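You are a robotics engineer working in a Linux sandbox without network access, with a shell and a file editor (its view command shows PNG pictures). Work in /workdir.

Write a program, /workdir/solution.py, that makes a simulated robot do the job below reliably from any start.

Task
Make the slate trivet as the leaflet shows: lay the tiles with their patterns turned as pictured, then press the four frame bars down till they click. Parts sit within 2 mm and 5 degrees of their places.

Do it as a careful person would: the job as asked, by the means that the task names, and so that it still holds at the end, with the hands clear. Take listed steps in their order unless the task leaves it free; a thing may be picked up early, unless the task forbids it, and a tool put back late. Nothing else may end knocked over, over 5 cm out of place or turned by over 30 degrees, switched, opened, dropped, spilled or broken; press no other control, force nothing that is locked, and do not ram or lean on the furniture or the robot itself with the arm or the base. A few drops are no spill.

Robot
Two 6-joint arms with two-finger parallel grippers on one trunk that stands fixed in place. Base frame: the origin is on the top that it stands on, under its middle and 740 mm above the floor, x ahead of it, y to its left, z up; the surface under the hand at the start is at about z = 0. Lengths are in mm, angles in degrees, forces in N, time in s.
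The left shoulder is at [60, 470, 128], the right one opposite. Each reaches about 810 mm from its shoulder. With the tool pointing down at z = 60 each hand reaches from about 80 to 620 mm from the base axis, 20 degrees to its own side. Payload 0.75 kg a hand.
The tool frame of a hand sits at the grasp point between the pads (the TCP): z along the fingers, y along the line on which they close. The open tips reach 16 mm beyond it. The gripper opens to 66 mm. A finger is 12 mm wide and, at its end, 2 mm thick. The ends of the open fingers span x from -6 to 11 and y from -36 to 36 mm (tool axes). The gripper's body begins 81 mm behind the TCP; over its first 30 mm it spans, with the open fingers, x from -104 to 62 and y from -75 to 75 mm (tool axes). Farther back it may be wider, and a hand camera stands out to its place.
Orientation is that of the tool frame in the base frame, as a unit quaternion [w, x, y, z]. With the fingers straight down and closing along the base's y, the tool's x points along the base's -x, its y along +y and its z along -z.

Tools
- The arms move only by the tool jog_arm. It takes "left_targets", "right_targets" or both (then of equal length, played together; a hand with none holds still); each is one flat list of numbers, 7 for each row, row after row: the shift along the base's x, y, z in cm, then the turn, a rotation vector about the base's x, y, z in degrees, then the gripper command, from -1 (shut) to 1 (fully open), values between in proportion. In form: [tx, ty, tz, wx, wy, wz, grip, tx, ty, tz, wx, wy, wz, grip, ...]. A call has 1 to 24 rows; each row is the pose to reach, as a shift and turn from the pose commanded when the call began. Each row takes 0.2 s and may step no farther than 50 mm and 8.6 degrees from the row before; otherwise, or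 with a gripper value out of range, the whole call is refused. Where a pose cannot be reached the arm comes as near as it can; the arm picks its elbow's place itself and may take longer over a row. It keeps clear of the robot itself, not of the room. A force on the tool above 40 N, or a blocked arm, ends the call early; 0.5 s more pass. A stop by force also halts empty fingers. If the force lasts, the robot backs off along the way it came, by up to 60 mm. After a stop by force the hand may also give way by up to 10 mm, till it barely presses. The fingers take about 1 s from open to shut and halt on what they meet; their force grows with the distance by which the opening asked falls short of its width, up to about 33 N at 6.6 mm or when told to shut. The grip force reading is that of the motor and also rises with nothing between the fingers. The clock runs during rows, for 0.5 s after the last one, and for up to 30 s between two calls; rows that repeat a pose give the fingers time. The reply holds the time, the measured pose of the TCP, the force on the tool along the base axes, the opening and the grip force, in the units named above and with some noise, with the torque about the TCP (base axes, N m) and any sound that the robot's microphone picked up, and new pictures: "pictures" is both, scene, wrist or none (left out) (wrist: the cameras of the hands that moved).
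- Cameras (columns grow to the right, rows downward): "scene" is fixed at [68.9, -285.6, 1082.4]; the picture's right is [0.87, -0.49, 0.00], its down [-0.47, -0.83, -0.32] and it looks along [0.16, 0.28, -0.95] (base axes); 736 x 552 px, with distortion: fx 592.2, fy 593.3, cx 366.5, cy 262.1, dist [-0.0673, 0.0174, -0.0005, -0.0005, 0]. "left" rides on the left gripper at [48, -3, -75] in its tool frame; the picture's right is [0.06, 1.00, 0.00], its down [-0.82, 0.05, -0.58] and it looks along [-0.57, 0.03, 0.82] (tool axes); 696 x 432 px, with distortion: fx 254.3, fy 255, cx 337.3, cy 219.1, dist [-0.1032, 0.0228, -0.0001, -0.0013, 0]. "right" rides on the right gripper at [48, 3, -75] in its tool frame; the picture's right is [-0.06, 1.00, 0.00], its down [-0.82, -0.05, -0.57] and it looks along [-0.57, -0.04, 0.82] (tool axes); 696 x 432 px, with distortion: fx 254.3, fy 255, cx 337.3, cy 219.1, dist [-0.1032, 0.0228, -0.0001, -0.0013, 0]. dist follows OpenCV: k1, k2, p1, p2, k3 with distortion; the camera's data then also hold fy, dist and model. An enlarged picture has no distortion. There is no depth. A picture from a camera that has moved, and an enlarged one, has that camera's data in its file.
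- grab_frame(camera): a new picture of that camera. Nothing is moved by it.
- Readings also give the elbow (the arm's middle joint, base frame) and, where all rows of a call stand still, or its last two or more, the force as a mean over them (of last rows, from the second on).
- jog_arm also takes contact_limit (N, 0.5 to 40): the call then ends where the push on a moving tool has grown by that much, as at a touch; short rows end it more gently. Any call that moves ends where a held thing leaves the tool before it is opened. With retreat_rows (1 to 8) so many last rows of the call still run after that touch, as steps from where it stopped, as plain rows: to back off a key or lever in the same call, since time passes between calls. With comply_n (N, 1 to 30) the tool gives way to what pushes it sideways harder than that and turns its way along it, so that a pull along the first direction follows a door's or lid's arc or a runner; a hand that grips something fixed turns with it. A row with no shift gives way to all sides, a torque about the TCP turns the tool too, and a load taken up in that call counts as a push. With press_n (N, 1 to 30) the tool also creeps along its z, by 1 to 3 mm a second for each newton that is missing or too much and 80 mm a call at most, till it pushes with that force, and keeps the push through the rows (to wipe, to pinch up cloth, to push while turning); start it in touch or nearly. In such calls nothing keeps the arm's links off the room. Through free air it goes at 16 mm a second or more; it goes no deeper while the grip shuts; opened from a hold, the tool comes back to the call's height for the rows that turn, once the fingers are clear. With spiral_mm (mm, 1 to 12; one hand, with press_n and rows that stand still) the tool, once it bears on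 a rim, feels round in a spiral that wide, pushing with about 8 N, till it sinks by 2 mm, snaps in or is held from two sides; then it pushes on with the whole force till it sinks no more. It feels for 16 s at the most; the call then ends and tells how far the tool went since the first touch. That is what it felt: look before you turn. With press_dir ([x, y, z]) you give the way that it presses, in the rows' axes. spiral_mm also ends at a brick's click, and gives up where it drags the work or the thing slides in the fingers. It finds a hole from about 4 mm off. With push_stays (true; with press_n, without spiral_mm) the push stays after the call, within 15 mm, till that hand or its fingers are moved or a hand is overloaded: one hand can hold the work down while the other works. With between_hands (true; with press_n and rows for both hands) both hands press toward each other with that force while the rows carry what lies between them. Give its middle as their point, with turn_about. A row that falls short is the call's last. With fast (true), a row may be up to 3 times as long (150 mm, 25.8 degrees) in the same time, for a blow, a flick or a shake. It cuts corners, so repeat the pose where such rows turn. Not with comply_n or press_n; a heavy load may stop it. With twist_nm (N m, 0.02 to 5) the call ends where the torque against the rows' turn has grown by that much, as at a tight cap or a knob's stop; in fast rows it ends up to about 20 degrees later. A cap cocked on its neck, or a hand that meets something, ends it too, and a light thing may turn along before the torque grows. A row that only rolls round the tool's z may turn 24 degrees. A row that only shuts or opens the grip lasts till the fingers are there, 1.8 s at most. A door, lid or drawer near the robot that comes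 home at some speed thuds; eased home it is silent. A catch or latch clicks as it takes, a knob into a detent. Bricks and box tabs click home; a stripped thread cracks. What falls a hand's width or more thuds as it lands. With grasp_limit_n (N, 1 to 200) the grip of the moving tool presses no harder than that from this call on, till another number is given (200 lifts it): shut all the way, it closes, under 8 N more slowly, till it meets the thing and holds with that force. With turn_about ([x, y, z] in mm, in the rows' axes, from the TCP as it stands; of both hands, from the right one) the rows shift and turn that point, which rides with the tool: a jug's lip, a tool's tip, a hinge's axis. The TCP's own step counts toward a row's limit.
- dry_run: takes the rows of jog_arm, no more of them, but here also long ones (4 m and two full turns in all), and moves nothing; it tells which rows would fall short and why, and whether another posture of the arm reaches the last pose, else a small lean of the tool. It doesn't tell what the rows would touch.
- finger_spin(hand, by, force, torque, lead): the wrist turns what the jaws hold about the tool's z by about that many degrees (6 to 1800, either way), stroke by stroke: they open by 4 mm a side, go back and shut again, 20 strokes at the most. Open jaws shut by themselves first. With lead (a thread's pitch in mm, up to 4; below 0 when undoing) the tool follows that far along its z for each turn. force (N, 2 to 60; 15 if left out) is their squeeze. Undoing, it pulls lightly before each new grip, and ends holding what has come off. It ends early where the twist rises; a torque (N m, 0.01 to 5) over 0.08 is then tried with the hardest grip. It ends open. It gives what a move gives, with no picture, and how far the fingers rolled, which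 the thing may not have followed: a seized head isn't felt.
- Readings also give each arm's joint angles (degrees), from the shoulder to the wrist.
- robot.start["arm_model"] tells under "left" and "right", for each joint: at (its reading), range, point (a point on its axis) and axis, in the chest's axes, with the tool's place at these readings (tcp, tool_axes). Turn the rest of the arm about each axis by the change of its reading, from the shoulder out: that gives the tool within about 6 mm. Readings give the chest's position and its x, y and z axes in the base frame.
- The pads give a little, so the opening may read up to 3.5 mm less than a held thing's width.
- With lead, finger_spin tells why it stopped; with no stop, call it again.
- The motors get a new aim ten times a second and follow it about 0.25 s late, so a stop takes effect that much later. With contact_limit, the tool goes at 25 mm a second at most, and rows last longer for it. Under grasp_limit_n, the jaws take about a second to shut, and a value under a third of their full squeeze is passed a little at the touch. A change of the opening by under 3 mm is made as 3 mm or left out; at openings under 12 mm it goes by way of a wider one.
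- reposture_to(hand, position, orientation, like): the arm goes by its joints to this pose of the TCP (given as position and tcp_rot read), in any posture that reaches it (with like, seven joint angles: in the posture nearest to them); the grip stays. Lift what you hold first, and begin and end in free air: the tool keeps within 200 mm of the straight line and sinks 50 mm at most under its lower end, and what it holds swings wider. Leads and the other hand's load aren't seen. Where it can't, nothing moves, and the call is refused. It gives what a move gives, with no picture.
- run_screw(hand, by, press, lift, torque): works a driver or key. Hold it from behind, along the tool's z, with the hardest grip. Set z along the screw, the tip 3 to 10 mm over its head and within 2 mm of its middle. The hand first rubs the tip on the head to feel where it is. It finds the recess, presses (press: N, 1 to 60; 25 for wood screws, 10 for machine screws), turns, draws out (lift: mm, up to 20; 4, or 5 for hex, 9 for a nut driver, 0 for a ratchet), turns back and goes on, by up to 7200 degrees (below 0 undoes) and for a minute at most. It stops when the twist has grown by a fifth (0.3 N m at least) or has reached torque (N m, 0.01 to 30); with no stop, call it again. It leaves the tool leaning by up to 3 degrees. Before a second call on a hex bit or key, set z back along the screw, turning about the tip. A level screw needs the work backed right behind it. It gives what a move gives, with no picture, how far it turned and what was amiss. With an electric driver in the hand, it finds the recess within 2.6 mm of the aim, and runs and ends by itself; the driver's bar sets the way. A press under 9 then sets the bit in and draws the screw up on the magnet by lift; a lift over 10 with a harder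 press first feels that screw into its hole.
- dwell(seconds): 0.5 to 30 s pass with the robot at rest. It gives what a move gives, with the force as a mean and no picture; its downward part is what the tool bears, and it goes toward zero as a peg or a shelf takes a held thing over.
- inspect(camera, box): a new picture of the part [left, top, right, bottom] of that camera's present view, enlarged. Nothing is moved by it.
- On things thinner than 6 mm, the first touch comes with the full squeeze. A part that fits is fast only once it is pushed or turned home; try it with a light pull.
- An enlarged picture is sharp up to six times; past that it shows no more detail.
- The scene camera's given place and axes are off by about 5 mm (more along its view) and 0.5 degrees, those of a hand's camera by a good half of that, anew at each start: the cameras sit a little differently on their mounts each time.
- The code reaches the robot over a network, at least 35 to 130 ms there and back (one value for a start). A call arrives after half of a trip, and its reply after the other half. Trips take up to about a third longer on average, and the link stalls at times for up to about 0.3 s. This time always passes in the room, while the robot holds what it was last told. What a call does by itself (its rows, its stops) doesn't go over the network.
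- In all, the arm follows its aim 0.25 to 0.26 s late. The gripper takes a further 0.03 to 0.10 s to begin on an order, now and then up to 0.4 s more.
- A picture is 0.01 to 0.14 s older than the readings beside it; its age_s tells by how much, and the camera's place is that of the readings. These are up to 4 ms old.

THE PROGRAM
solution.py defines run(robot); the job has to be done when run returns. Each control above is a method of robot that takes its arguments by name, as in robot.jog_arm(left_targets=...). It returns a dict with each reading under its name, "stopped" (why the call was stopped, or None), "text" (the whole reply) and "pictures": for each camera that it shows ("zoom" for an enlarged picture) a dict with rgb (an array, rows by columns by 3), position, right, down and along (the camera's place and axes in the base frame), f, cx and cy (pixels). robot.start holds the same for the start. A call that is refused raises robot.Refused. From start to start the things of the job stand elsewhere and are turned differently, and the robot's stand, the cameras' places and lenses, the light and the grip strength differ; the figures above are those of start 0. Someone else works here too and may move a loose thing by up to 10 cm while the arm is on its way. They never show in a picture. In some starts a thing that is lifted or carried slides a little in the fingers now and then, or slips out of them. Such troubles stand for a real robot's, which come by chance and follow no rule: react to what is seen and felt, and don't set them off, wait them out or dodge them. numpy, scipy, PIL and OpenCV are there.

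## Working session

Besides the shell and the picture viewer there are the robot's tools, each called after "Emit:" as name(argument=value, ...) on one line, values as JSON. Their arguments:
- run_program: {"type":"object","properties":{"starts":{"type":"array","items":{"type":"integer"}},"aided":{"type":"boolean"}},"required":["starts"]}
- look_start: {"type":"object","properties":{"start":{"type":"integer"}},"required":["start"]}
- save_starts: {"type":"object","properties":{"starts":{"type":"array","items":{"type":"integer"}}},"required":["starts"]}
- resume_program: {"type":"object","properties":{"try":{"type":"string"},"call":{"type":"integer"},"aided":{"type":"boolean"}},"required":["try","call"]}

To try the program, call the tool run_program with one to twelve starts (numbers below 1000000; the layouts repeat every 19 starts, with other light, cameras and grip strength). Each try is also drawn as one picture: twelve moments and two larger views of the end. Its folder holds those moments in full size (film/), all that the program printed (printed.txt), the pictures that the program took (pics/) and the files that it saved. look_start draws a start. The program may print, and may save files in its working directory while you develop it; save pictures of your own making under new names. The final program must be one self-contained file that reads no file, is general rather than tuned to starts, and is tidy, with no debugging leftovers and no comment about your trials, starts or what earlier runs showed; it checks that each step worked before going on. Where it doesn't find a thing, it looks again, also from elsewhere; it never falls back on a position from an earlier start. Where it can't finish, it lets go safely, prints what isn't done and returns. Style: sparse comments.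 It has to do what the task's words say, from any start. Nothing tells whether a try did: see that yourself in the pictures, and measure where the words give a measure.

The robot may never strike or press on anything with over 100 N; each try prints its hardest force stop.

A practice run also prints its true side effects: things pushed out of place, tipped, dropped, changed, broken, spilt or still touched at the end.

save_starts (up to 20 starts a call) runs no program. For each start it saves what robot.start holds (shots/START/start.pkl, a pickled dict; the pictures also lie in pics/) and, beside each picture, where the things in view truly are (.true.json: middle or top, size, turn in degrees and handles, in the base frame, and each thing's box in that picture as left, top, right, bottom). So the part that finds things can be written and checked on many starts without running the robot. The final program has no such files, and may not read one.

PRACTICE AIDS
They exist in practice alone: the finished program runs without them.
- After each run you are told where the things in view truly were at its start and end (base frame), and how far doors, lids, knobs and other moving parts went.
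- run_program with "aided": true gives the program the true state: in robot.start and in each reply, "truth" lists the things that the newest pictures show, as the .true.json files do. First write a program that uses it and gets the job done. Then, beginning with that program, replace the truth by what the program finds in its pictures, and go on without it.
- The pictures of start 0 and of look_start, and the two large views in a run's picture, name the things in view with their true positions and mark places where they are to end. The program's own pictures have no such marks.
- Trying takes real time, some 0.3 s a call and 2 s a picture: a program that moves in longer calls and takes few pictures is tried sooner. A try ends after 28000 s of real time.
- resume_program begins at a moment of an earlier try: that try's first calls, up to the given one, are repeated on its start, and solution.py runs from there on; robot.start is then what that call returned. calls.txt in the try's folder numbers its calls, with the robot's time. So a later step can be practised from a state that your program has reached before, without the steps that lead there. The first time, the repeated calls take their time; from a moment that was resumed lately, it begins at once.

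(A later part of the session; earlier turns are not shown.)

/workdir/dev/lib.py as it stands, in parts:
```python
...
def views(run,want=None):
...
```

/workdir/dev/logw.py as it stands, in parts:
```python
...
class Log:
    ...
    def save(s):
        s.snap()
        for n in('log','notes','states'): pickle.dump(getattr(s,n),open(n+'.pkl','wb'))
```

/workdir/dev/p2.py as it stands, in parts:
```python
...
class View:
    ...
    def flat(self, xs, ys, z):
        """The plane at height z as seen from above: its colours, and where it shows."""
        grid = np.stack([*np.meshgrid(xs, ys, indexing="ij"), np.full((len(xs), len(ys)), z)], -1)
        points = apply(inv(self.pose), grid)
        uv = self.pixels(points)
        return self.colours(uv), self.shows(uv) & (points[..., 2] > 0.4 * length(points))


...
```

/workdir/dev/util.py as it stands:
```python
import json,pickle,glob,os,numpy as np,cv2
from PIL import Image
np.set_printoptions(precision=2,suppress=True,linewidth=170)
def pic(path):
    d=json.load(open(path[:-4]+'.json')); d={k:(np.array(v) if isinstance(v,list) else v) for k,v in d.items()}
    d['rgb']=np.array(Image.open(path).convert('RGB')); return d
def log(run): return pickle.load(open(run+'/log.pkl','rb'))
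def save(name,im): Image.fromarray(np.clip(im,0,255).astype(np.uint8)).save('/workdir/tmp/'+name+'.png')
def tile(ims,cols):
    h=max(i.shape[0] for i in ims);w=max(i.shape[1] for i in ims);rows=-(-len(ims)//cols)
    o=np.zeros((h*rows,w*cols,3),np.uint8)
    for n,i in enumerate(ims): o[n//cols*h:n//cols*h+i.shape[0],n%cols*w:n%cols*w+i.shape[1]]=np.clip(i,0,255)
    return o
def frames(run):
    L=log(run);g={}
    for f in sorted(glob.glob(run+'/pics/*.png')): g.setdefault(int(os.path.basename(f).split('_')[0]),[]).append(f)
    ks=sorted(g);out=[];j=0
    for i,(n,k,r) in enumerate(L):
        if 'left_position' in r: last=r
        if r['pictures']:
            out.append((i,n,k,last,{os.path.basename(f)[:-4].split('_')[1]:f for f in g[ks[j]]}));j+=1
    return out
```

```bash
cd /workdir/runs; for s in 38 41; do echo == $s; grep "TAKE [sl][ho][on]\|like\|TROUBLE\|down [-0-9]* \[\|found again [sl][ho]\|True$" 028_start$s/say.txt | grep -v "TAKE [crg]\|TAKE su" | awk '/like/{if(l==$1)next;l=$1}1' | sed 's/  */ /g' | cut -c1-135 | tail -n 95; done
```

```text
== 38
[1077] TAKE long left 7.7 [-139.74 183.2 -3.1 ] 180 grasp [ -0. 180. 0.] [83. 0. -3.] 28.0 to [-150. 180. 0.36] False
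[1079] like 0.97
[1089] TROUBLE the left arm was stopped: stopped in row 8 (left hand): the held thing left the tool; the commanded pose is now the meas
[1095] found again long [-134.28 188.62 -3.41] [18.47 4.89] 0 81
[1095] TAKE long left 0.8 [-134.28 188.62 -3.41] 0 grasp [0. 0. 0.] [89. 0. 0.] 28.0 to [-88.45 0. 6. ] True
[1097] like 0.99
[1097] TAKE long left 7.6 [-134.55 189.01 -3.12] 180 grasp [180. 0. 0.] [-83. -0. -3.] 28.0 to [-150. 180. 0.36] False
[1099] like 0.99
[1111] down 180 [ 0.07 -0.72 -0.02 0.34 -0.88 2.27] [1.2 0.9 0.2]
[1113] TAKE long left 6.8 [-149.67 179.12 -2. ] 90 grasp [-90. -0. -0.] [-83. 2.5 0. ] 23.0 to [-150. 180. 0.19] False
[1116] like 0.97
[1116] TAKE long left 7.7 [-138.77 182.03 -3.23] 180 grasp [ -0. 180. 0.] [83. 0. -3.] 28.0 to [-150. 180. 0.36] False
[1118] like 0.97
[1129] down -180 [-0.17 -0.72 -0.29 0.51 -1.27 2.12] [ 0.4 -0.1 1.3]
[1131] TAKE long left 6.8 [-149.9 178.71 -2. ] 90 grasp [90. 0. 0.] [89. -2.5 0. ] 23.0 to [-150. 180. 0.19] False
[1148] down -90 [-0.03 0.36 0.08 -0.46 -0.01 1.57] [-0.5 0.1 -0.3]
[1150] TAKE long left 0.8 [-150.34 179.98 -4.5 ] 0 grasp [0. 0. 0.] [89. 0. 0.] 28.0 to [-88.45 0. 6. ] True
[1153] like 0.99
[1153] TAKE long left 7.7 [-141.9 179.55 -3.1 ] 180 grasp [180. 0. 0.] [-83. -0. -3.] 28.0 to [-150. 180. 0.36] False
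[1155] like 0.99
[1168] down 180 [-0.17 -0.82 0.19 0.7 -0.24 2.19] [-0.1 -1. 0.7]
[1170] TAKE long left 6.8 [-149. 179.76 -2. ] 90 grasp [-90. -0. -0.] [-83. 2.5 0. ] 23.0 to [-150. 180. 0.19] False
[1184] down 90 [-0.06 0.14 0.07 -0.59 -0.52 1.03] [ 0.4 -0.1 1. ]
[1186] TAKE long left 0.8 [-150.5 179.48 -4.5 ] 0 grasp [0. 0. 0.] [-83. 0. 0.] 28.0 to [-88.45 0. 6. ] True
[1189] like 0.97
[1189] TAKE long left 7.7 [-144.27 178.78 -3.06] 180 grasp [180. 0. 0.] [-83. -0. -3.] 28.0 to [-150. 180. 0.36] False
[1191] like 0.97
[1202] down 180 [-0.42 -0.96 0.17 0.86 -0.6 2.49] [0.5 0.8 0. ]
[1204] TAKE long left 6.8 [-148.87 179.4 -2. ] 90 grasp [-90. -0. -0.] [-83. 2.5 0. ] 23.0 to [-150. 180. 0.19] False
[1213] TROUBLE the part was not gripped
[1219] found again long [-136.58 183.18 -3.42] [1.24 0.05] 1 56
[1219] TAKE short left 0.3 [-49.62 178.76 -4.5 ] 0 grasp [0. 0. 0.] [-47.6 0. 0. ] 28.0 to [ 0. 114.4 6. ] True
[1222] like 0.99
[1253] press 6 [-0.1 -0.08 -0.05 -0.61 -0.23 2.18] [-1.4 1.4 18.4] True
[1257] TAKE long left 0.8 [-136.58 183.18 -3.42] 1 grasp [ 0. 0. 180.] [-89. 0. 0.] 28.0 to [-88.45 0. 6. ] True
[1259] like 0.99
[1259] TAKE long left 7.9 [-136.97 183.48 -3.29] 180 grasp [180. 0. 0.] [ 0. -0. -3.] 28.0 to [-150. 200. 0.36] False
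[1261] like 0.99
[1269] TROUBLE the left arm was stopped: stopped in row 6 (left hand): the held thing left the tool; the commanded pose is now the meas
[1272] found again long [-135.55 181.45 -3.57] [ 0.14 -0.17] 2 62
[1272] TAKE long left 0.8 [-135.55 181.45 -3.57] 2 grasp [ 0. 0. 180.] [-89. 0. 0.] 28.0 to [-88.45 0. 6. ] True
[1274] like 0.99
[1274] TAKE long left 7.9 [-135.2 181.47 -3.07] 180 grasp [180. 0. 0.] [ 0. -0. -3.] 28.0 to [-150. 200. 0.36] False
[1276] like 0.99
[1287] down -180 [-0.24 -0.66 -0.14 0.23 0.23 2.25] [1.7 0. 0.7]
[1289] TAKE long left 6.8 [-149.75 200.22 -2. ] 90 grasp [90. 0. 0.] [89. -2.5 0. ] 23.0 to [-150. 200. 0.19] False
[1292] like 0.99
[1292] TAKE long left 7.7 [-141.74 200.97 -3.06] 180 grasp [ -0. 180. 0.] [83. 0. -3.] 28.0 to [-150. 200. 0.36] False
[1294] like 0.99
[1309] down -180 [-0.67 -0.99 0.16 0.36 -0.35 2.47] [ 0. -0.7 1.4]
[1311] TAKE long left 6.8 [-149.4 199.65 -2. ] 90 grasp [90. 0. 0.] [89. -2.5 0. ] 23.0 to [-150. 200. 0.19] False
[1321] found again long [-135.93 202.35 -3.67] [2.41 0.46] 1 77
[1321] TAKE long left 1.4 [-135.93 202.35 -3.67] 1 grasp [0. 0. 0.] [89. 0. 0.] 28.0 to [-88.45 0. 6. ] True
[1323] like 0.97
[1323] TAKE long right 7.9 [-136.38 -78.53 -3.2 ] 180 grasp [ 0. -180. 0.] [83. 0. -3.] 28.0 to [-150. -80. 0.36] False
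[1327] like 1.0
[1343] down -180 [ 0.45 -0.14 -0.03 0.01 0.47 0.09] [ 0. -0.6 1.5]
[1345] TAKE long right 6.4 [-149.94 -79.52 -2. ] 90 grasp [ 0. -127.28 127.28] [83. -2.5 -0. ] 23.0 to [-150. -80. 0.19] False
[1349] like 0.99
[1349] TAKE long right 7.8 [-140.46 -79.71 -3.52] 180 grasp [-180. -0. -0.] [-83. 0. -3.] 28.0 to [-150. -80. 0.36] False
[1351] like 0.99
[1367] down 180 [-0.04 0.09 0.04 -0.44 1.52 0.16] [-0.1 -1.7 0.1]
[1369] TAKE long right 6.4 [-150.5 -78.48 -2. ] 90 grasp [-90. -0. -0.] [-83. 2.5 0. ] 23.0 to [-150. -80. 0.19] False
[1386] down 90 [ 0.22 -0.07 -0.02 -0.48 0.66 0.39] [ 0.3 -0.2 0.8]
[1388] TAKE long right 0.4 [-150.45 -79.33 -4.5 ] 0 grasp [0. 0. 0.] [-83. 0. 0.] 28.0 to [-88.45 0. 6. ] True
[1392] like 0.56
[1392] TAKE long right 6.4 [-155.69 -78.66 -3.23] 180 grasp [ 0. -180. 0.] [83. 0. -3.] 28.0 to [-150. -80. 0.36] False
[1394] like 0.56
[1406] down 180 [ 0.14 -0.02 0.13 -0.11 0.14 0.12] [-0.6 0. -0.4]
[1408] TAKE long right 6.4 [-150.3 -79.85 -2. ] 90 grasp [ -0. 127.28 127.28] [83. 2.5 0. ] 23.0 to [-150. -80. 0.19] False
[1412] like 0.56
[1412] TAKE long right 7.8 [-140.57 -79.72 -2.93] 180 grasp [-180. -0. -0.] [-83. 0. -3.] 28.0 to [-150. -80. 0.36] False
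[1414] like 0.56
[1428] down -180 [ 0.57 -0.2 -0.6 0.67 0.66 -0.1 ] [ 0.8 -0.2 0.2]
[1430] TAKE long right 6.4 [-148.46 -79.36 -2. ] 90 grasp [90. 0. 0.] [-83. -2.5 0. ] 23.0 to [-150. -80. 0.19] False
[1434] like 0.52
[1434] TAKE long right 7.9 [-136.21 -78.99 -3.02] 180 grasp [180. 0. 0.] [-83. -0. -3.] 28.0 to [ -50. -300. 0.36] False
[1436] like 0.52
[1449] down -180 [ 0.46 -0.01 -0.21 1.2 0.5 -0.09] [-0.8 -0.6 2.7]
[1451] TAKE long right 6.9 [ -48.79 -299.8 -2. ] 90 grasp [90. 0. 0.] [-83. -2.5 0. ] 23.0 to [-150. -100. 0.19] False
[1454] like 0.56
[1454] TAKE long right 6.9 [ -48.32 -289.46 -3.43] 180 grasp [ 0. -180. 0.] [83. 0. -3.] 28.0 to [-150. -100. 0.36] False
[1456] like 0.55
[1472] down -180 [ 0.12 -0.11 0.35 -0.45 1.18 0.37] [ 0.4 -0.9 0.6]
[1474] TAKE long right 6.4 [-150.95 -98.8 -2. ] 90 grasp [ 0. -127.28 127.28] [83. -2.5 -0. ] 23.0 to [-150. -80. 0.19] False
[1478] like 0.55
[1478] TAKE long right 6.4 [-140.32 -99.9 -3.15] 180 grasp [ 0. -180. 0.] [83. 0. -3.] 28.0 to [-150. -80. 0.36] False
[1480] like 0.56
[1487] TROUBLE the right arm was stopped: stopped in row 6 (right hand): the held thing left the tool; the commanded pose is now the me
[1491] found again long [-139.52 -103.84 -3.4 ] [-0.05 -3.84] 1 62
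[1491] TAKE long right 0.5 [-139.52 -103.84 -3.4 ] 1 grasp [0. 0. 0.] [89. 0. 0.] 28.0 to [-88.45 0. 6. ] True
[1493] like 0.55
[1493] TAKE long right 6.4 [-139.71 -103.64 -3.23] 180 grasp [ 0. -180. 0.] [83. 0. -3.] 28.0 to [-150. -80. 0.36] False
[1495] like 0.55
[1502] found again long [-170.82 -160.5 -3.69] [-31.37 -56.7 ] 2 72
== 41
[839] TAKE long right 0.6 [-159.74 138.3 -6.12] 2 grasp [0. 0. 0.] [-83. 0. 0.] 28.0 to [-88.45 0. 6. ] True
[842] like 1.0
[842] TAKE long right 0.7 [-182.1 -149.73 -10.11] 3 grasp [0. 0. 0.] [-83. 0. 0.] 28.0 to [-88.45 0. 6. ] True
[846] TAKE long right 6.3 [-184.18 -151.08 0.48] 94 grasp [90. 0. 0.] [-83. -2.5 0. ] 23.0 to [-130. -60. 0.19] False
[855] found again long [-216.05 -148.9 -15.68] [-31.9 2.39] 1 62
[855] TAKE long right 0.8 [-216.05 -148.9 -15.68] 1 grasp [ 0. 0. 180.] [83. -0. 0.] 28.0 to [-88.45 0. 6. ] True
[857] like 1.0
[857] TAKE long right 6.2 [-216.05 -149.72 -16.31] 179 grasp [-180. -0. -0.] [-83. 0. -3.] 28.0 to [-130. -40. 0.36] False
[859] like 1.0
[872] down 180 [-0.02 -0. 0.26 0.12 -0.35 -2.02] [-0.7 0.9 0.7]
[874] TAKE long right 6.2 [-130.25 -40.34 -2. ] 90 grasp [-90. -0. -0.] [-83. 2.5 0. ] 23.0 to [-130. -40. 0.19] False
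[878] like 0.99
[878] TAKE long left 7.9 [-159.3 138.79 -4.29] 180 grasp [ 0. -180. 0.] [-89. -0. -3.] 28.0 to [-150. 120. 0.36] False
[881] like 1.0
[896] down 180 [ 0.08 0.09 0.23 -0.72 -0.45 0.52] [1.9 1.3 1.8]
[898] TAKE long left 6.3 [-150.37 119.56 -2. ] 90 grasp [-90. -0. -0.] [-83. 2.5 0. ] 23.0 to [-150. 60. 0.19] False
[904] like 0.99
[904] TAKE long left 6.7 [-142.87 120.03 -4.35] 180 grasp [180. 0. 0.] [-83. -0. -3.] 28.0 to [-150. 160. 0.36] False
[906] like 0.99
[919] down 180 [ 0.1 0. -0.27 0.23 -1.01 1.61] [ 0.4 0.2 -1.7]
[921] TAKE long left 6.6 [-150.14 158.98 -2. ] 90 grasp [-90. -0. -0.] [-83. 2.5 0. ] 23.0 to [-150. 140. 0.19] False
[937] down 90 [-0.47 0.06 0.56 1.25 -1.67 1.48] [-0.4 0. 1.2]
[939] TAKE long left 0.6 [-147.95 138.31 -4.5 ] 0 grasp [0. 0. 0.] [-83. 0. 0.] 28.0 to [-88.45 0. 6. ] True
[942] like 0.99
[942] TAKE long left 8.8 [-141.68 139.49 -4.49] 180 grasp [ 0. -180. 0.] [ 0. -0. -3.] 28.0 to [-150. 220. 0.36] False
[944] like 0.99
[958] down -180 [ 0.08 0.05 -0.33 0.3 -0.77 -0.17] [-1.1 -0.7 -0.2]
[960] TAKE long left 6.7 [-149.71 219.21 -2. ] 90 grasp [90. 0. 0.] [-83. -2.5 0. ] 23.0 to [-150. 160. 0.19] False
[979] down -90 [-0.19 -0.24 -0.67 0.15 -1.7 1.18] [ 0.5 -0.7 1.6]
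[981] TAKE long left 0.7 [-150.8 158.29 -4.5 ] 0 grasp [0. 0. 0.] [-83. 0. 0.] 28.0 to [-88.45 0. 6. ] True
[984] like 0.5
[984] TAKE long left 6.6 [-157.19 157.25 -9.06] 178 grasp [ -0. 180. 0.] [83. 0. -3.] 28.0 to [-150. 140. 0.36] False
[986] like 0.51
[998] down -180 [-0.19 -0.51 -0.53 -0.59 -1.38 1.42] [ 1.4 1. -0.1]
[1000] TAKE long left 6.3 [-151.35 138.59 -2. ] 90 grasp [ 0. -127.28 127.28] [83. -2.5 -0. ] 23.0 to [-150. 60. 0.19] False
[1018] down -90 [-0.25 0.14 0.33 1.05 0.05 1.15] [-0.1 1.4 3.5]
[1020] TAKE long left 0.3 [-148.48 60.03 -4.5 ] 0 grasp [ 0. 0. 180.] [83. -0. 0.] 28.0 to [-88.45 0. 6. ] True
[1023] like 0.48
[1023] TAKE long left 6.9 [-142.91 61.03 -4.49] 179 grasp [ -0. 180. 0.] [83. 0. -3.] 28.0 to [-150. 220. 0.36] False
[1025] like 0.49
[1038] down 180 [-0.07 -0.5 -0.56 0.46 -1.02 1.61] [-1.4 -1.6 -1.4]
[1040] TAKE long left 6.7 [-150.35 218.96 -2. ] 90 grasp [ -0. 127.28 127.28] [83. 2.5 0. ] 23.0 to [-150. 160. 0.19] False
[1055] down 90 [ 0.13 -0.42 -0.46 -0.28 -1.39 1.41] [-0.2 0.5 -1.2]
[1057] TAKE long left 0.7 [-150.92 158.6 -4.5 ] 0 grasp [ 0. 0. 180.] [83. -0. 0.] 28.0 to [-88.45 0. 6. ] True
[1060] like 1.0
[1096] press 13 [-0.75 -0.16 0.08 0.05 0.06 1.02] [ 1.1 -1.9 24.8] True
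[1100] TAKE long right 11.6 [-121.55 -40.21 -3.8 ] 180 grasp [ -0. 180. 0.] [-89. -0. -3.] 28.0 to [-150. -80. 0.36] False
[1105] like 0.98
[1119] down 180 [ 0.18 -0.45 0.23 -0.24 1.22 -0.2 ] [ 0.7 -0.8 -0.6]
[1121] TAKE long right 7.0 [-150.57 -78.77 -2. ] 90 grasp [ -0. 127.28 127.28] [-89. 2.5 -0. ] 23.0 to [-150. -20. 0.19] False
[1125] like 1.0
[1125] TAKE long right 8.1 [-141.13 -77.01 -4.06] 179 grasp [180. 0. 0.] [89. -0. -3.] 28.0 to [ -50. -300. 0.36] False
[1128] like 1.0
[1139] down 180 [ 0.41 -0.12 -0.05 1.5 1.27 0.74] [-0.5 0.5 -0.1]
[1141] TAKE long right 7.5 [ -48.49 -298.63 -2. ] 90 grasp [-90. -0. -0.] [89. 2.5 0. ] 23.0 to [-150. -100. 0.19] False
[1144] like 1.0
[1144] TAKE long right 7.5 [ -48.46 -287.87 -2.79] 180 grasp [-180. -0. -0.] [-83. 0. -3.] 28.0 to [-150. -100. 0.36] False
[1146] like 1.0
[1158] down 180 [-0.21 0.41 -0.14 -0.91 0.21 -0.53] [ 0.6 0.4 -1.6]
[1160] TAKE long right 7.0 [-150.71 -99.8 -2. ] 90 grasp [-90. -0. -0.] [-83. 2.5 0. ] 23.0 to [-150. -40. 0.19] False
[1163] like 1.0
[1163] TAKE long right 7.0 [-142.57 -97.51 -3.52] 180 grasp [-180. -0. -0.] [-83. 0. -3.] 28.0 to [-150. -80. 0.36] False
[1165] like 1.0
[1179] down -180 [-0.22 -0.06 -0.02 0.05 -0.24 -0.53] [-0.3 1. 0. ]
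[1181] TAKE long right 7.0 [-149.91 -80.24 -2. ] 90 grasp [90. 0. 0.] [-83. -2.5 0. ] 23.0 to [-150. -80. 0.19] False
[1184] like 1.0
[1184] TAKE long right 7.0 [-139.9 -79. -3.74] 180 grasp [-180. -0. -0.] [-83. 0. -3.] 28.0 to [-150. -60. 0.36] False
[1186] like 1.0
[1199] down 180 [-0.15 0.21 0.21 -0.02 0.69 -0.72] [-0.9 0.2 0.7]
[1201] TAKE long right 7.0 [-150.34 -59.31 -2. ] 90 grasp [-90. -0. -0.] [-83. 2.5 0. ] 23.0 to [-150. -60. 0.19] False
[1205] like 1.0
[1205] TAKE long right 8.1 [-140.15 -58.29 -3.69] 180 grasp [180. 0. 0.] [89. -0. -3.] 28.0 to [ -50. -300. 0.36] False
[1207] like 1.0
[1218] down -180 [ 0.28 -0.44 -0.77 1.79 -0.18 0.8 ] [ 0.4 -0.9 2.9]
[1220] TAKE long right 7.3 [ -48.16 -298.95 -2. ] 90 grasp [90. 0. 0.] [89. -2.5 0. ] 23.0 to [ -50. -220. 0.19] False
[1237] down -90 [ 0.26 -0.14 -0.33 0.93 0.04 0.57] [-1.9 -2. 2.8]
[1239] TAKE long right 1.3 [ -49.06 -219.45 -4.5 ] 0 grasp [0. 0. 0.] [89. 0. 0.] 28.0 to [88.45 0. 6. ] True
[1242] like 0.54
[1242] TAKE long right 7.4 [ -48.68 -223.57 -3.46] 180 grasp [180. 0. 0.] [89. -0. -3.] 28.0 to [-150. -20. 0.36] False
[1244] like 0.53
[1262] down -180 [-0.18 -0.31 -0.21 0.47 0.94 -0.35] [ 0.5 -1.5 -0.2]
[1264] TAKE long right 7.0 [-149.2 -19.07 -2. ] 90 grasp [ 0. -127.28 127.28] [83. -2.5 -0. ] 23.0 to [-150. -80. 0.19] False
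[1268] like 0.55
[1268] TAKE long right 7.0 [-140.82 -17.01 -5.71] 179 grasp [ 0. -180. 0.] [83. 0. -3.] 28.0 to [-150. -80. 0.36] False
[1271] like 0.53
[1285] down -180 [-0.12 -0.17 0.22 0.8 0.23 -0.25] [ 1.4 0. -0.7]
[1287] TAKE long right 7.0 [-149.51 -79.77 -2. ] 90 grasp [90. 0. 0.] [89. -2.5 0. ] 23.0 to [-150. -20. 0.19] False
[1290] like 0.55
[1290] TAKE long right 7.0 [-138.77 -78.03 -3.77] 180 grasp [ 0. -180. 0.] [83. 0. -3.] 28.0 to [-150. -60. 0.36] False
[1292] like 0.55
[1306] down -180 [-0.07 -0.2 0.08 0.2 -0.26 -0.87] [-1. 0.9 1.6]
[1308] TAKE long right 7.0 [-149.9 -60.26 -2. ] 90 grasp [ 0. -127.28 127.28] [83. -2.5 -0. ] 23.0 to [-150. -60. 0.19] False
[1325] down -90 [ 0.09 -0.22 0.26 0.5 0.81 -0.55] [-0.1 0.6 -1.1]
[1327] TAKE long right 1.0 [-149.88 -59.17 -4.5 ] 0 grasp [ 0. 0. 180.] [83. -0. 0.] 28.0 to [88.45 0. 6. ] True
[1330] like 0.99
```

```bash
cd /workdir/runs; sed -n '/^\[1330\] like\|^\[1330\]   like/,$p' 028_start41/say.txt | grep -v "  base\|SEAT\|part [crgs][our][rsan]" | sed 's/  */ /g' | cut -c1-150 | head -80
```

```text
[1330] like 0.99
[1330] like 0.99
[1330] GRAIN long 0.9916297
[1334] part long 0.86 33 [-0.25 0.15 -0.09 0.05 0.85 0.08] [0.98 0.29 0.13 0.13 0.21 0.46]
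[1336] grasp [ 0.07 -0.45 0.05 0.42 0.85 0.75] [-0.5 -0.4 0.4]
[1337] width 15.8 [ 0.07 -0.45 0.05 0.52 0.85 0.85] [-0.9 -0.6 -0.2]
[1342] hold 0.82 22 [ 0.01 0.26 -0.09 -1.76 -0.06 1.23] [0.4 1.28 0.13 0.16 0.08 0.36] 15.8
[1344] hold 0.9 20 [-0.01 -3.65 0.38 0.21 0.55 5.41] [0.4 1.37 0.14 0.15 0.08 0.38] 15.8
[1348] over [ 0.34 -1.55 11.3 ] [2.1 1.3 0.6] [-4.9 0.05 -5.28]
[1350] hold 0.95 22 [ 0.01 3.38 -0.04 -0.33 -0.16 -5.37] [0.4 1.15 0.12 0.18 0.08 0.32] 15.8
[1350] threaded [-1.41 -0.42 2.34] [4.5 0.7 1. ]
[1351] level [-0.07 0. -0.17 -1.08 -2.37 4.23] [ 0.7 -2.9 -2.4]
[1357] part long 1.0 86 [ 0.24 -0.97 0.04 -0.62 -0.02 -2.38] [0.74 0.3 0.09 0.3 0.1 0.21]
[1357] PEGS long [-0.55 -0.02 0.26 -0.68 -0.02 0.97]
[1363] press 2 [ 0.34 -0.12 0.09 -0.72 -1.2 2.78] [ 1.1 0.4 10.2] False
[1364] press 6 [ 0.36 -0.24 -0.14 -0.69 -1.29 2.66] [-1.1 -1. 15.5] False
[1365] press 10 [ 0.48 -0.23 -0.14 -0.78 -1.26 2.46] [ 1.4 2.3 22.5] False
[1366] press 13 [ 0.48 -0.23 -0.14 -0.78 -1.26 2.36] [ 4. 2.8 25.7] False
[1367] press 16 [ 0.48 -0.35 -0.14 -0.85 -1.37 2.34] [ 5.7 6.3 29.7] False
[1371] part long 1.0 86 [-0. 0.21 -0.07 -0.01 -0.05 0.02] [0.73 0.32 0.08 0.31 0.09 0.21]
[1371] PEGS long [-0.67 -0.07 0.29 -0.59 -0.07 0.99]
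[1377] press 2 [ 0.14 -0.02 -0.22 0.58 -0.42 4.58] [-1.1 -1.4 9.1] False
[1378] press 6 [ 0.48 -0.21 -0.02 0.71 -0.35 4.34] [ 2.6 2. 14.1] False
[1379] press 10 [ 0.55 -0.1 -0.16 0.42 -0.63 4.26] [ 2.4 3.1 17.3] False
[1380] press 13 [ 0.63 0.14 -0.12 0.36 -0.7 4.1 ] [ 1.3 2.4 22.3] False
[1381] press 16 [ 0.71 0.06 -0.14 0.39 -0.79 4.01] [ 3.2 2.5 28.3] False
[1382] press 19 [ 0.89 0.05 -0.06 0.39 -0.85 3.95] [ 4. 4.4 32.8] False
[1389] part long 0.99 92 [-0.29 1.83 0.06 -0.22 0.21 -0.05] [0.69 0.29 0.08 0.3 0.09 0.2 ]
[1389] PEGS long [-0.8 0.14 0.68 -0.89 0.14 0.5 ]
[1393] press 2 [ 0.07 0.19 -0.07 -0.13 -1.27 2.3 ] [-2.3 -2.3 10.3] False
[1394] press 6 [ 0.07 0.19 0.04 -0.02 -1.16 2.2 ] [-2. -2.6 15.6] False
[1395] press 10 [ 0.18 0.19 0.04 -0.12 -1.23 2.11] [ 0.4 1. 20.5] False
[1396] press 13 [ 0.18 0.19 0.04 -0.02 -1.23 2.01] [ 1.7 2.5 26.5] False
[1397] press 16 [ 0.3 0.08 0.03 -0.09 -1.21 1.91] [ 3.7 3.4 30.9] False
[1401] part long 0.99 92 [ 0.17 0.26 -0.03 0.15 -0.02 -0.03] [0.73 0.29 0.08 0.3 0.09 0.2 ]
[1401] PEGS long [-0.69 0.12 0.4 -0.7 0.12 0.72]
[1406] press 2 [ 0.45 -0.01 0.41 -1.54 0.2 2.17] [-3.8 -4.7 12.4] False
[1407] press 6 [ 0.57 -0. 0.41 -1.44 0.23 2.08] [-3.5 -3. 17.8] False
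[1408] press 10 [ 0.45 0.11 0.41 -1.46 0.31 2.08] [-3.2 -2.8 21.3] False
[1409] press 13 [ 0.57 -0. 0.41 -1.44 0.23 1.78] [ 0.2 1.1 27.5] False
[1410] press 16 [ 0.68 -0. 0.4 -1.44 0.25 1.78] [-0.1 0. 30.5] False
[1414] part long 0.99 92 [-0.06 -0.35 0.03 0.24 0.3 0.01] [0.73 0.29 0.08 0.31 0.09 0.2 ]
[1414] PEGS long [-0.4 0.42 0.49 -0.51 0.42 0.64]
[1469] END
```

```bash
cd /workdir/runs; grep "TAKE [sl][ho][on]\|like\|TROUBLE\|down [-0-9]* \[\|found again [sl][ho]\|True$\|survey" 028_start51/say.txt | grep -v "TAKE [crg]\|TAKE su" | awk '/like/{if(l==$1)next;l=$1}1' | sed 's/  */ /g' | cut -c1-135 | grep -B7 -A2 "can be reached" | head -70
```

```text
[1187] like 0.94
[1187] TAKE short left 7.5 [-72.32 196.78 -3.32] 180 grasp [180. 0. 0.] [53.6 -0. -3. ] 28.0 to [-150. 260. 0.36] False
[1189] like 0.94
[1201] down 180 [-2.04 -1.16 0.84 1.03 -0.43 3.96] [ 3.4 -4.8 6.4]
[1203] TAKE short left 6.7 [-149.71 259.51 -2. ] 90 grasp [-90. -0. -0.] [53.6 2.5 0. ] 23.0 to [-30. 180. 0.19] False
[1207] like 0.92
[1235] survey 16 Counter()
[1235] TROUBLE no short piece can be reached
[1236] TAKE short left 1.6 [-147.58 252.77 -7.58] 2 grasp [0. 0. 0.] [53.6 0. 0. ] 28.0 to [ 0. 114.4 6. ] True
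[1240] like 0.95
[1267] survey 16 Counter()
[1267] TROUBLE no short piece can be reached
[1268] TAKE long right 0.3 [-145.54 34.95 -5.38] 1 grasp [ 0. 0. 180.] [83. -0. 0.] 28.0 to [-88.45 0. 6. ] True
[1271] like 0.54
--
[1408] found again long [-120.45 -72.61 -3.47] [-20.6 -49.62] 3 51
[1408] TAKE long right 0.3 [-120.45 -72.61 -3.47] 3 grasp [0. 0. 0.] [-83. 0. 0.] 28.0 to [-88.45 0. 6. ] True
[1410] like 0.98
[1440] press 13 [ 0.27 -0.53 -0.02 0.14 0.41 2.66] [-0.8 -3.2 23.3] True
[1444] TAKE long right 20.2 [-206.01 -45.81 -19.26] 0 grasp [ 46.59 -0. 173.87] [83. -0. 1.5] 23.0 to [-130. 40. -4.] False
[1447] like 1.0
[1475] survey 16 Counter()
[1475] TROUBLE no long piece can be reached
[1476] TAKE long right 20.1 [-206. -46.01 -18.08] 0 grasp [ 0. -30. 0.] [-83. 0. 1.5] 23.0 to [-130. 40. -4.] False
[1481] like 0.99
[1509] survey 16 Counter()
[1509] TROUBLE no long piece can be reached
[1510] TAKE long right 20.4 [-205.77 -46.31 -17.71] 0 grasp [ 46.59 -0. 173.87] [83. -0. 1.5] 23.0 to [-130. 40. -4.] False
[1515] like 0.99
[1543] survey 16 Counter()
[1543] TROUBLE no long piece can be reached
[1544] TAKE long right 20.0 [-206.07 -45.16 -19.13] 0 grasp [ 46.59 -0. 173.87] [83. -0. 1.5] 23.0 to [-130. 40. -4.] False
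[1549] like 0.99
[1577] survey 16 Counter()
[1577] TROUBLE no long piece can be reached
[1578] TAKE long right 19.7 [-206.2 -45.66 -18.49] 0 grasp [ 46.59 -0. 173.87] [83. -0. 1.5] 23.0 to [-130. 40. -4.] False
[1583] like 0.99
[1611] survey 16 Counter()
[1611] TROUBLE no long piece can be reached
```

```bash
cd /workdir/dev; cat > z3.py <<'EOF'
from lib import *
L=log('/workdir/runs/028_start41')
for i,(n,k,r) in enumerate(L):
    if r.get('heard') and i>560: print(i,n,{a:b for a,b in k.items() if 'targets' not in a},r['heard'])
EOF
python3 z3.py; grep -n "TAKE long\|like" /workdir/runs/028_start41/say.txt | sed 's/  */ /g' | cut -c1-130 | head -14; grep "TROUBLE" /workdir/runs/028_start41/say.txt
```

```text
620 jog_arm {} snap
835 jog_arm {} snap
1096 jog_arm {} snap
324:[507] like 1.0
325:[507] like 1.0
328:[511] like 1.0
329:[511] like 1.0
332:[513] like 1.0
333:[513] like 1.0
345:[548] like 0.55
346:[548] like 0.55
349:[550] like 0.55
350:[550] like 0.55
362:[587] like 0.97
363:[587] like 0.97
385:[628] like 1.0
386:[628] like 1.0
[228] TROUBLE there is no clear way
```

```bash
cd /workdir/dev; sed -n '/^\[839\] TAKE/,/^\[859\]/p' /workdir/runs/028_start41/say.txt | sed 's/  */ /g' | cut -c1-150; cat > z4.py <<'EOF'
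from lib import *
V=[v for v in views('/workdir/runs/028_start41') if 843<=v.n['index']<=857]
print([(v.n['index'],v.n['tag']) for v in V])
save('z4',tile([cv2.resize(v.rgb,(640,400)) for v in V],2))
EOF
python3 z4.py
```

```text
[839] TAKE long right 0.6 [-159.74 138.3 -6.12] 2 grasp [0. 0. 0.] [-83. 0. 0.] 28.0 to [-88.45 0. 6. ] True
[842] like 1.0
[842] like 1.0
[842] GRAIN long 0.0
[842] TAKE long right 0.7 [-182.1 -149.73 -10.11] 3 grasp [0. 0. 0.] [-83. 0. 0.] 28.0 to [-88.45 0. 6. ] True
[846] TAKE long right 6.3 [-184.18 -151.08 0.48] 94 grasp [90. 0. 0.] [-83. -2.5 0. ] 23.0 to [-130. -60. 0.19] False
[852] part long 0.22 21 [-0.15 -0.26 -0.38 -0.66 0.01 0.08] [0.98 0.24 0.99 1. 1. 0.36]
[855] found again long [-216.05 -148.9 -15.68] [-31.9 2.39] 1 62
[855] TAKE long right 0.8 [-216.05 -148.9 -15.68] 1 grasp [ 0. 0. 180.] [83. -0. 0.] 28.0 to [-88.45 0. 6. ] True
[857] like 1.0
[857] like 1.0
[857] GRAIN long 0.0
[857] TAKE long right 6.2 [-216.05 -149.72 -16.31] 179 grasp [-180. -0. -0.] [-83. 0. -3.] 28.0 to [-130. -40. 0.36] False
[859] like 1.0
[(846, 'pick'), (848, 'pick'), (852, 'pick'), (855, 'again'), (857, 'pick')]
```

View /workdir/tmp/z4.png

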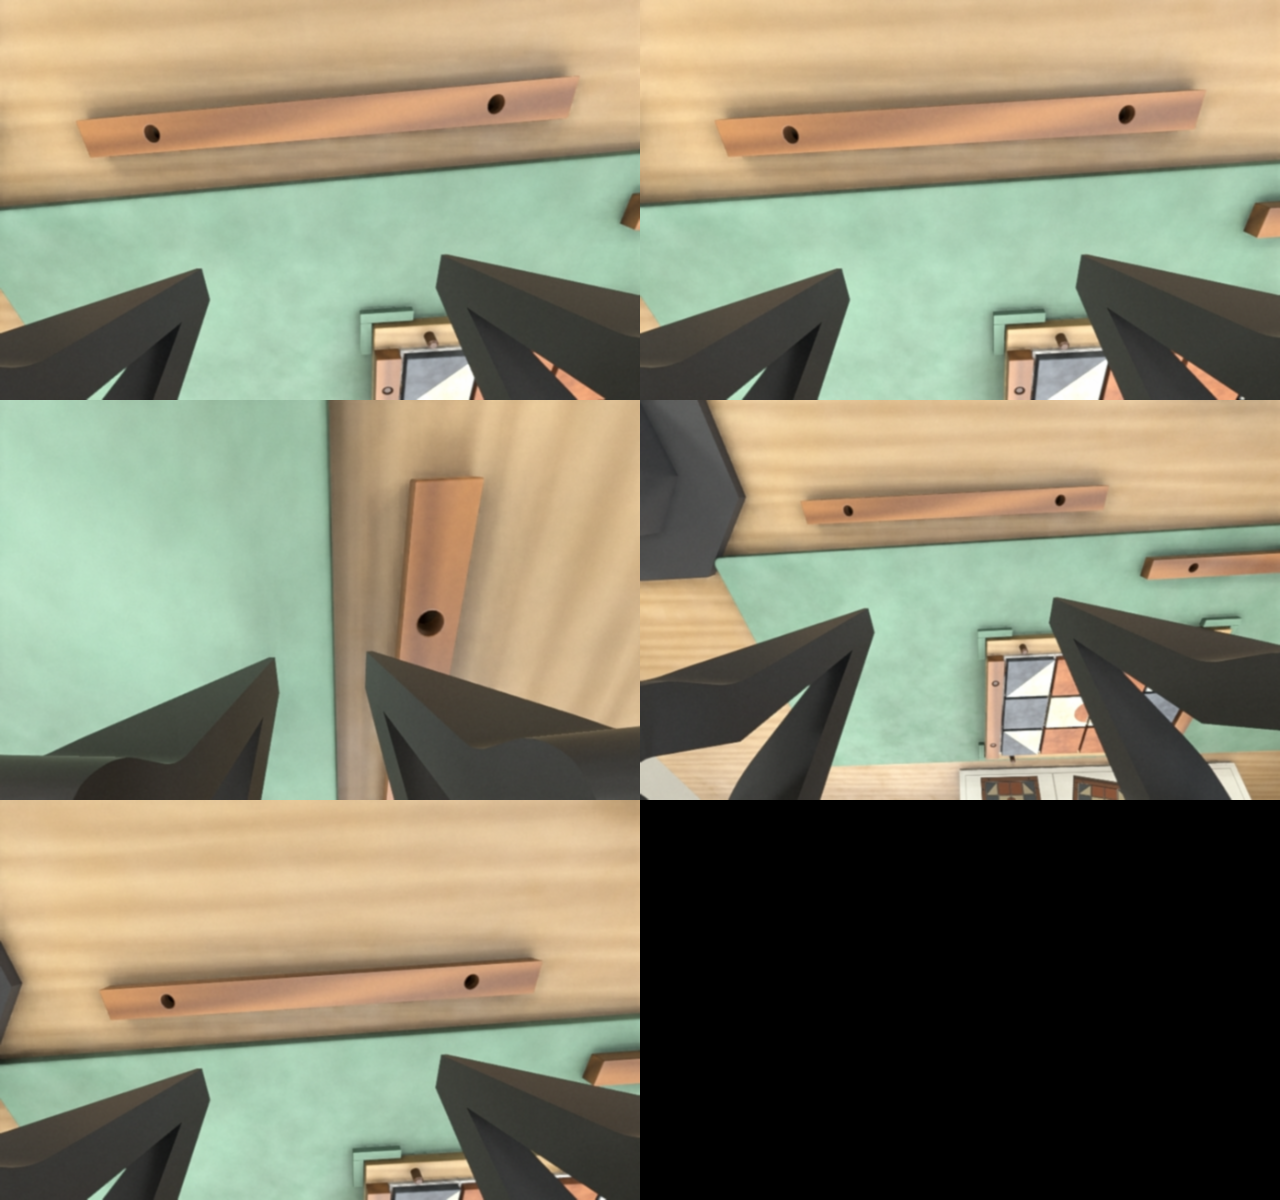

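```bash
cd /workdir/dev; cat > z5.py <<'EOF'
from lib import *
V=views('/workdir/runs/028_start41')
xs,ys=np.arange(-250,-130,1.0),np.arange(-290,-10,1.0)
out=[]
for v in V:
    if v.n['index']>857: break
    rgb,seen=v.flat(xs,ys,-5)
    if seen[20:100].mean()>0.45:
        im=np.clip(rgb*seen[...,None],0,255).astype(np.uint8).copy();cv2.putText(im,f"{v.n['index']} {v.n['tag']}",(3,115),0,0.5,(0,0,255),1);out.append(im)
print(len(out));save('z5',tile(out[-30:],5))
EOF
python3 z5.py; grep "TAKE" /workdir/runs/028_start41/say.txt | sed 's/  */ /g' | cut -c1-140 | awk -F'[][]' '$2<845' | tail -32
```

```text
11
[238] TAKE rust right 4.0 [ 48.61 -260.51 -5.85] 4 grasp [0. 0. 0.] [0. 0. 0.] 59.0 to [-52. -26. 5.] True
[260] TAKE gray left 1.3 [ 72.53 261.32 -9.58] 1 grasp [ 0. 0. 90.] [0. 0. 0.] 59.0 to [ 0. 78. 5.] True
[293] TAKE gray right 1.9 [ -61.56 -418.51 -18.51] 1 grasp [ 0. 0. 90.] [0. 0. 0.] 59.0 to [ 0. -78. 5.] True
[325] TAKE corner right 3.5 [ 7.84 -182.6 -6.5 ] 1 grasp [ 0. 0. 90.] [0. 0. 0.] 59.0 to [-52. -78. 5.] True
[350] TAKE corner left 4.2 [ -8.72 178.18 -7.99] 3 grasp [0. 0. 0.] [0. 0. 0.] 59.0 to [-52. 78. 5.] True
[381] TAKE corner left 4.1 [ -8.57 261.22 -8.17] 3 grasp [ -0. -0. -90.] [0. 0. 0.] 59.0 to [52. 78. 5.] True
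[419] TAKE corner right 4.9 [ 117.88 -345.64 -8.24] 28 grasp [0. 0. 0.] [0. 0. 0.] 59.0 to [ 52. -78. 5.] True
[504] TAKE short right 0.9 [ -69.53 -338.28 -6.65] 2 grasp [0. 0. 0.] [53.6 0. 0. ] 28.0 to [ 0. -114.4 6. ] True
[507] TAKE short left 1.5 [ 60.68 339.42 -5.57] 1 grasp [0. 0. 0.] [-47.6 0. 0. ] 28.0 to [ 0. 114.4 6. ] True
[511] TAKE short left 6.8 [ 58.75 338.65 -3.55] 180 grasp [ 0. -180. 0.] [47.6 0. -3. ] 28.0 to [ 10. 300. 0.36] False
[526] TAKE short left 6.3 [ 10.67 298.19 -2. ] 90 grasp [ 0. -127.28 127.28] [47.6 -2.5 -0. ] 23.0 to [-30. 180. 0.19] False
[545] TAKE short left 0.3 [-29.55 179.64 -4.5 ] 0 grasp [0. 0. 0.] [-47.6 0. 0. ] 28.0 to [ 0. 114.4 6. ] True
[548] TAKE short left 7.7 [-31.05 185.77 -3.81] 180 grasp [-180. -0. -0.] [53.6 0. -3. ] 28.0 to [-70. 300. 0.36] False
[566] TAKE short left 6.4 [-69.63 298.98 -2. ] 90 grasp [-90. -0. -0.] [-47.6 2.5 0. ] 23.0 to [-30. 200. 0.19] False
[584] TAKE short left 0.4 [-28.95 198.68 -4.5 ] 0 grasp [0. 0. 0.] [-47.6 0. 0. ] 28.0 to [ 0. 114.4 6. ] True
[624] TAKE short right 8.0 [ -68.37 -335.98 -3.04] 180 grasp [ 0. -180. 0.] [-53.6 -0. -3. ] 28.0 to [-130. -240. 0.36] False
[643] TAKE short right 6.8 [-127.98 -238.57 -2. ] 90 grasp [90. 0. 0.] [-47.6 -2.5 0. ] 23.0 to [ -70. -180. 0.19] False
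[646] TAKE short right 6.8 [-120.87 -234.61 -3.42] 180 grasp [ 0. -180. 0.] [47.6 0. -3. ] 28.0 to [-130. -120. 0.36] False
[665] TAKE short right 6.8 [-129.3 -118.5 -2. ] 90 grasp [-90. -0. -0.] [53.6 2.5 0. ] 23.0 to [-130. -100. 0.19] False
[668] TAKE short right 7.2 [-121.96 -117.53 -3.54] 180 grasp [ -0. 180. 0.] [47.6 0. -3. ] 28.0 to [ -10. -300. 0.36] False
[684] TAKE short right 6.3 [ -9.62 -300.13 -2. ] 90 grasp [ -0. 127.28 127.28] [47.6 2.5 0. ] 23.0 to [ -50. -180. 0.19] False
[687] TAKE short right 7.3 [ -9.86 -290.17 -3.18] 180 grasp [ 0. -180. 0.] [47.6 0. -3. ] 28.0 to [-130. -140. 0.36] False
[704] TAKE short right 6.7 [-129.98 -139.48 -2. ] 90 grasp [90. 0. 0.] [53.6 -2.5 0. ] 23.0 to [ -10. -180. 0.19] False
[722] TAKE short right 0.3 [ -9.69 -179.58 -4.5 ] 0 grasp [0. 0. 0.] [-47.6 0. 0. ] 28.0 to [ 0. -114.4 6. ] True
[725] TAKE short right 7.3 [ -10.05 -183.4 -3.34] 180 grasp [180. 0. 0.] [53.6 -0. -3. ] 28.0 to [-130. -140. 0.36] False
[742] TAKE short right 6.7 [-130.99 -138.6 -2. ] 90 grasp [ -0. 127.28 127.28] [47.6 2.5 0. ] 23.0 to [ -10. -180. 0.19] False
[761] TAKE short right 0.3 [ -8.27 -178.95 -4.5 ] 0 grasp [0. 0. 0.] [-47.6 0. 0. ] 28.0 to [ 0. -114.4 6. ] True
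[764] TAKE short right 6.8 [ -9.35 -183.9 -3.69] 180 grasp [ -0. 180. 0.] [47.6 0. -3. ] 28.0 to [ -30. -300. 0.36] False
[783] TAKE short right 6.3 [ -29.27 -299.07 -2. ] 90 grasp [ -0. 127.28 127.28] [47.6 2.5 0. ] 23.0 to [ -10. -180. 0.19] False
[800] TAKE short right 0.3 [ -10.18 -178.91 -4.5 ] 0 grasp [0. 0. 0.] [-47.6 0. 0. ] 28.0 to [ 0. -114.4 6. ] True
[839] TAKE long right 0.6 [-159.74 138.3 -6.12] 2 grasp [0. 0. 0.] [-83. 0. 0.] 28.0 to [-88.45 0. 6. ] True
[842] TAKE long right 0.7 [-182.1 -149.73 -10.11] 3 grasp [0. 0. 0.] [-83. 0. 0.] 28.0 to [-88.45 0. 6. ] True
```

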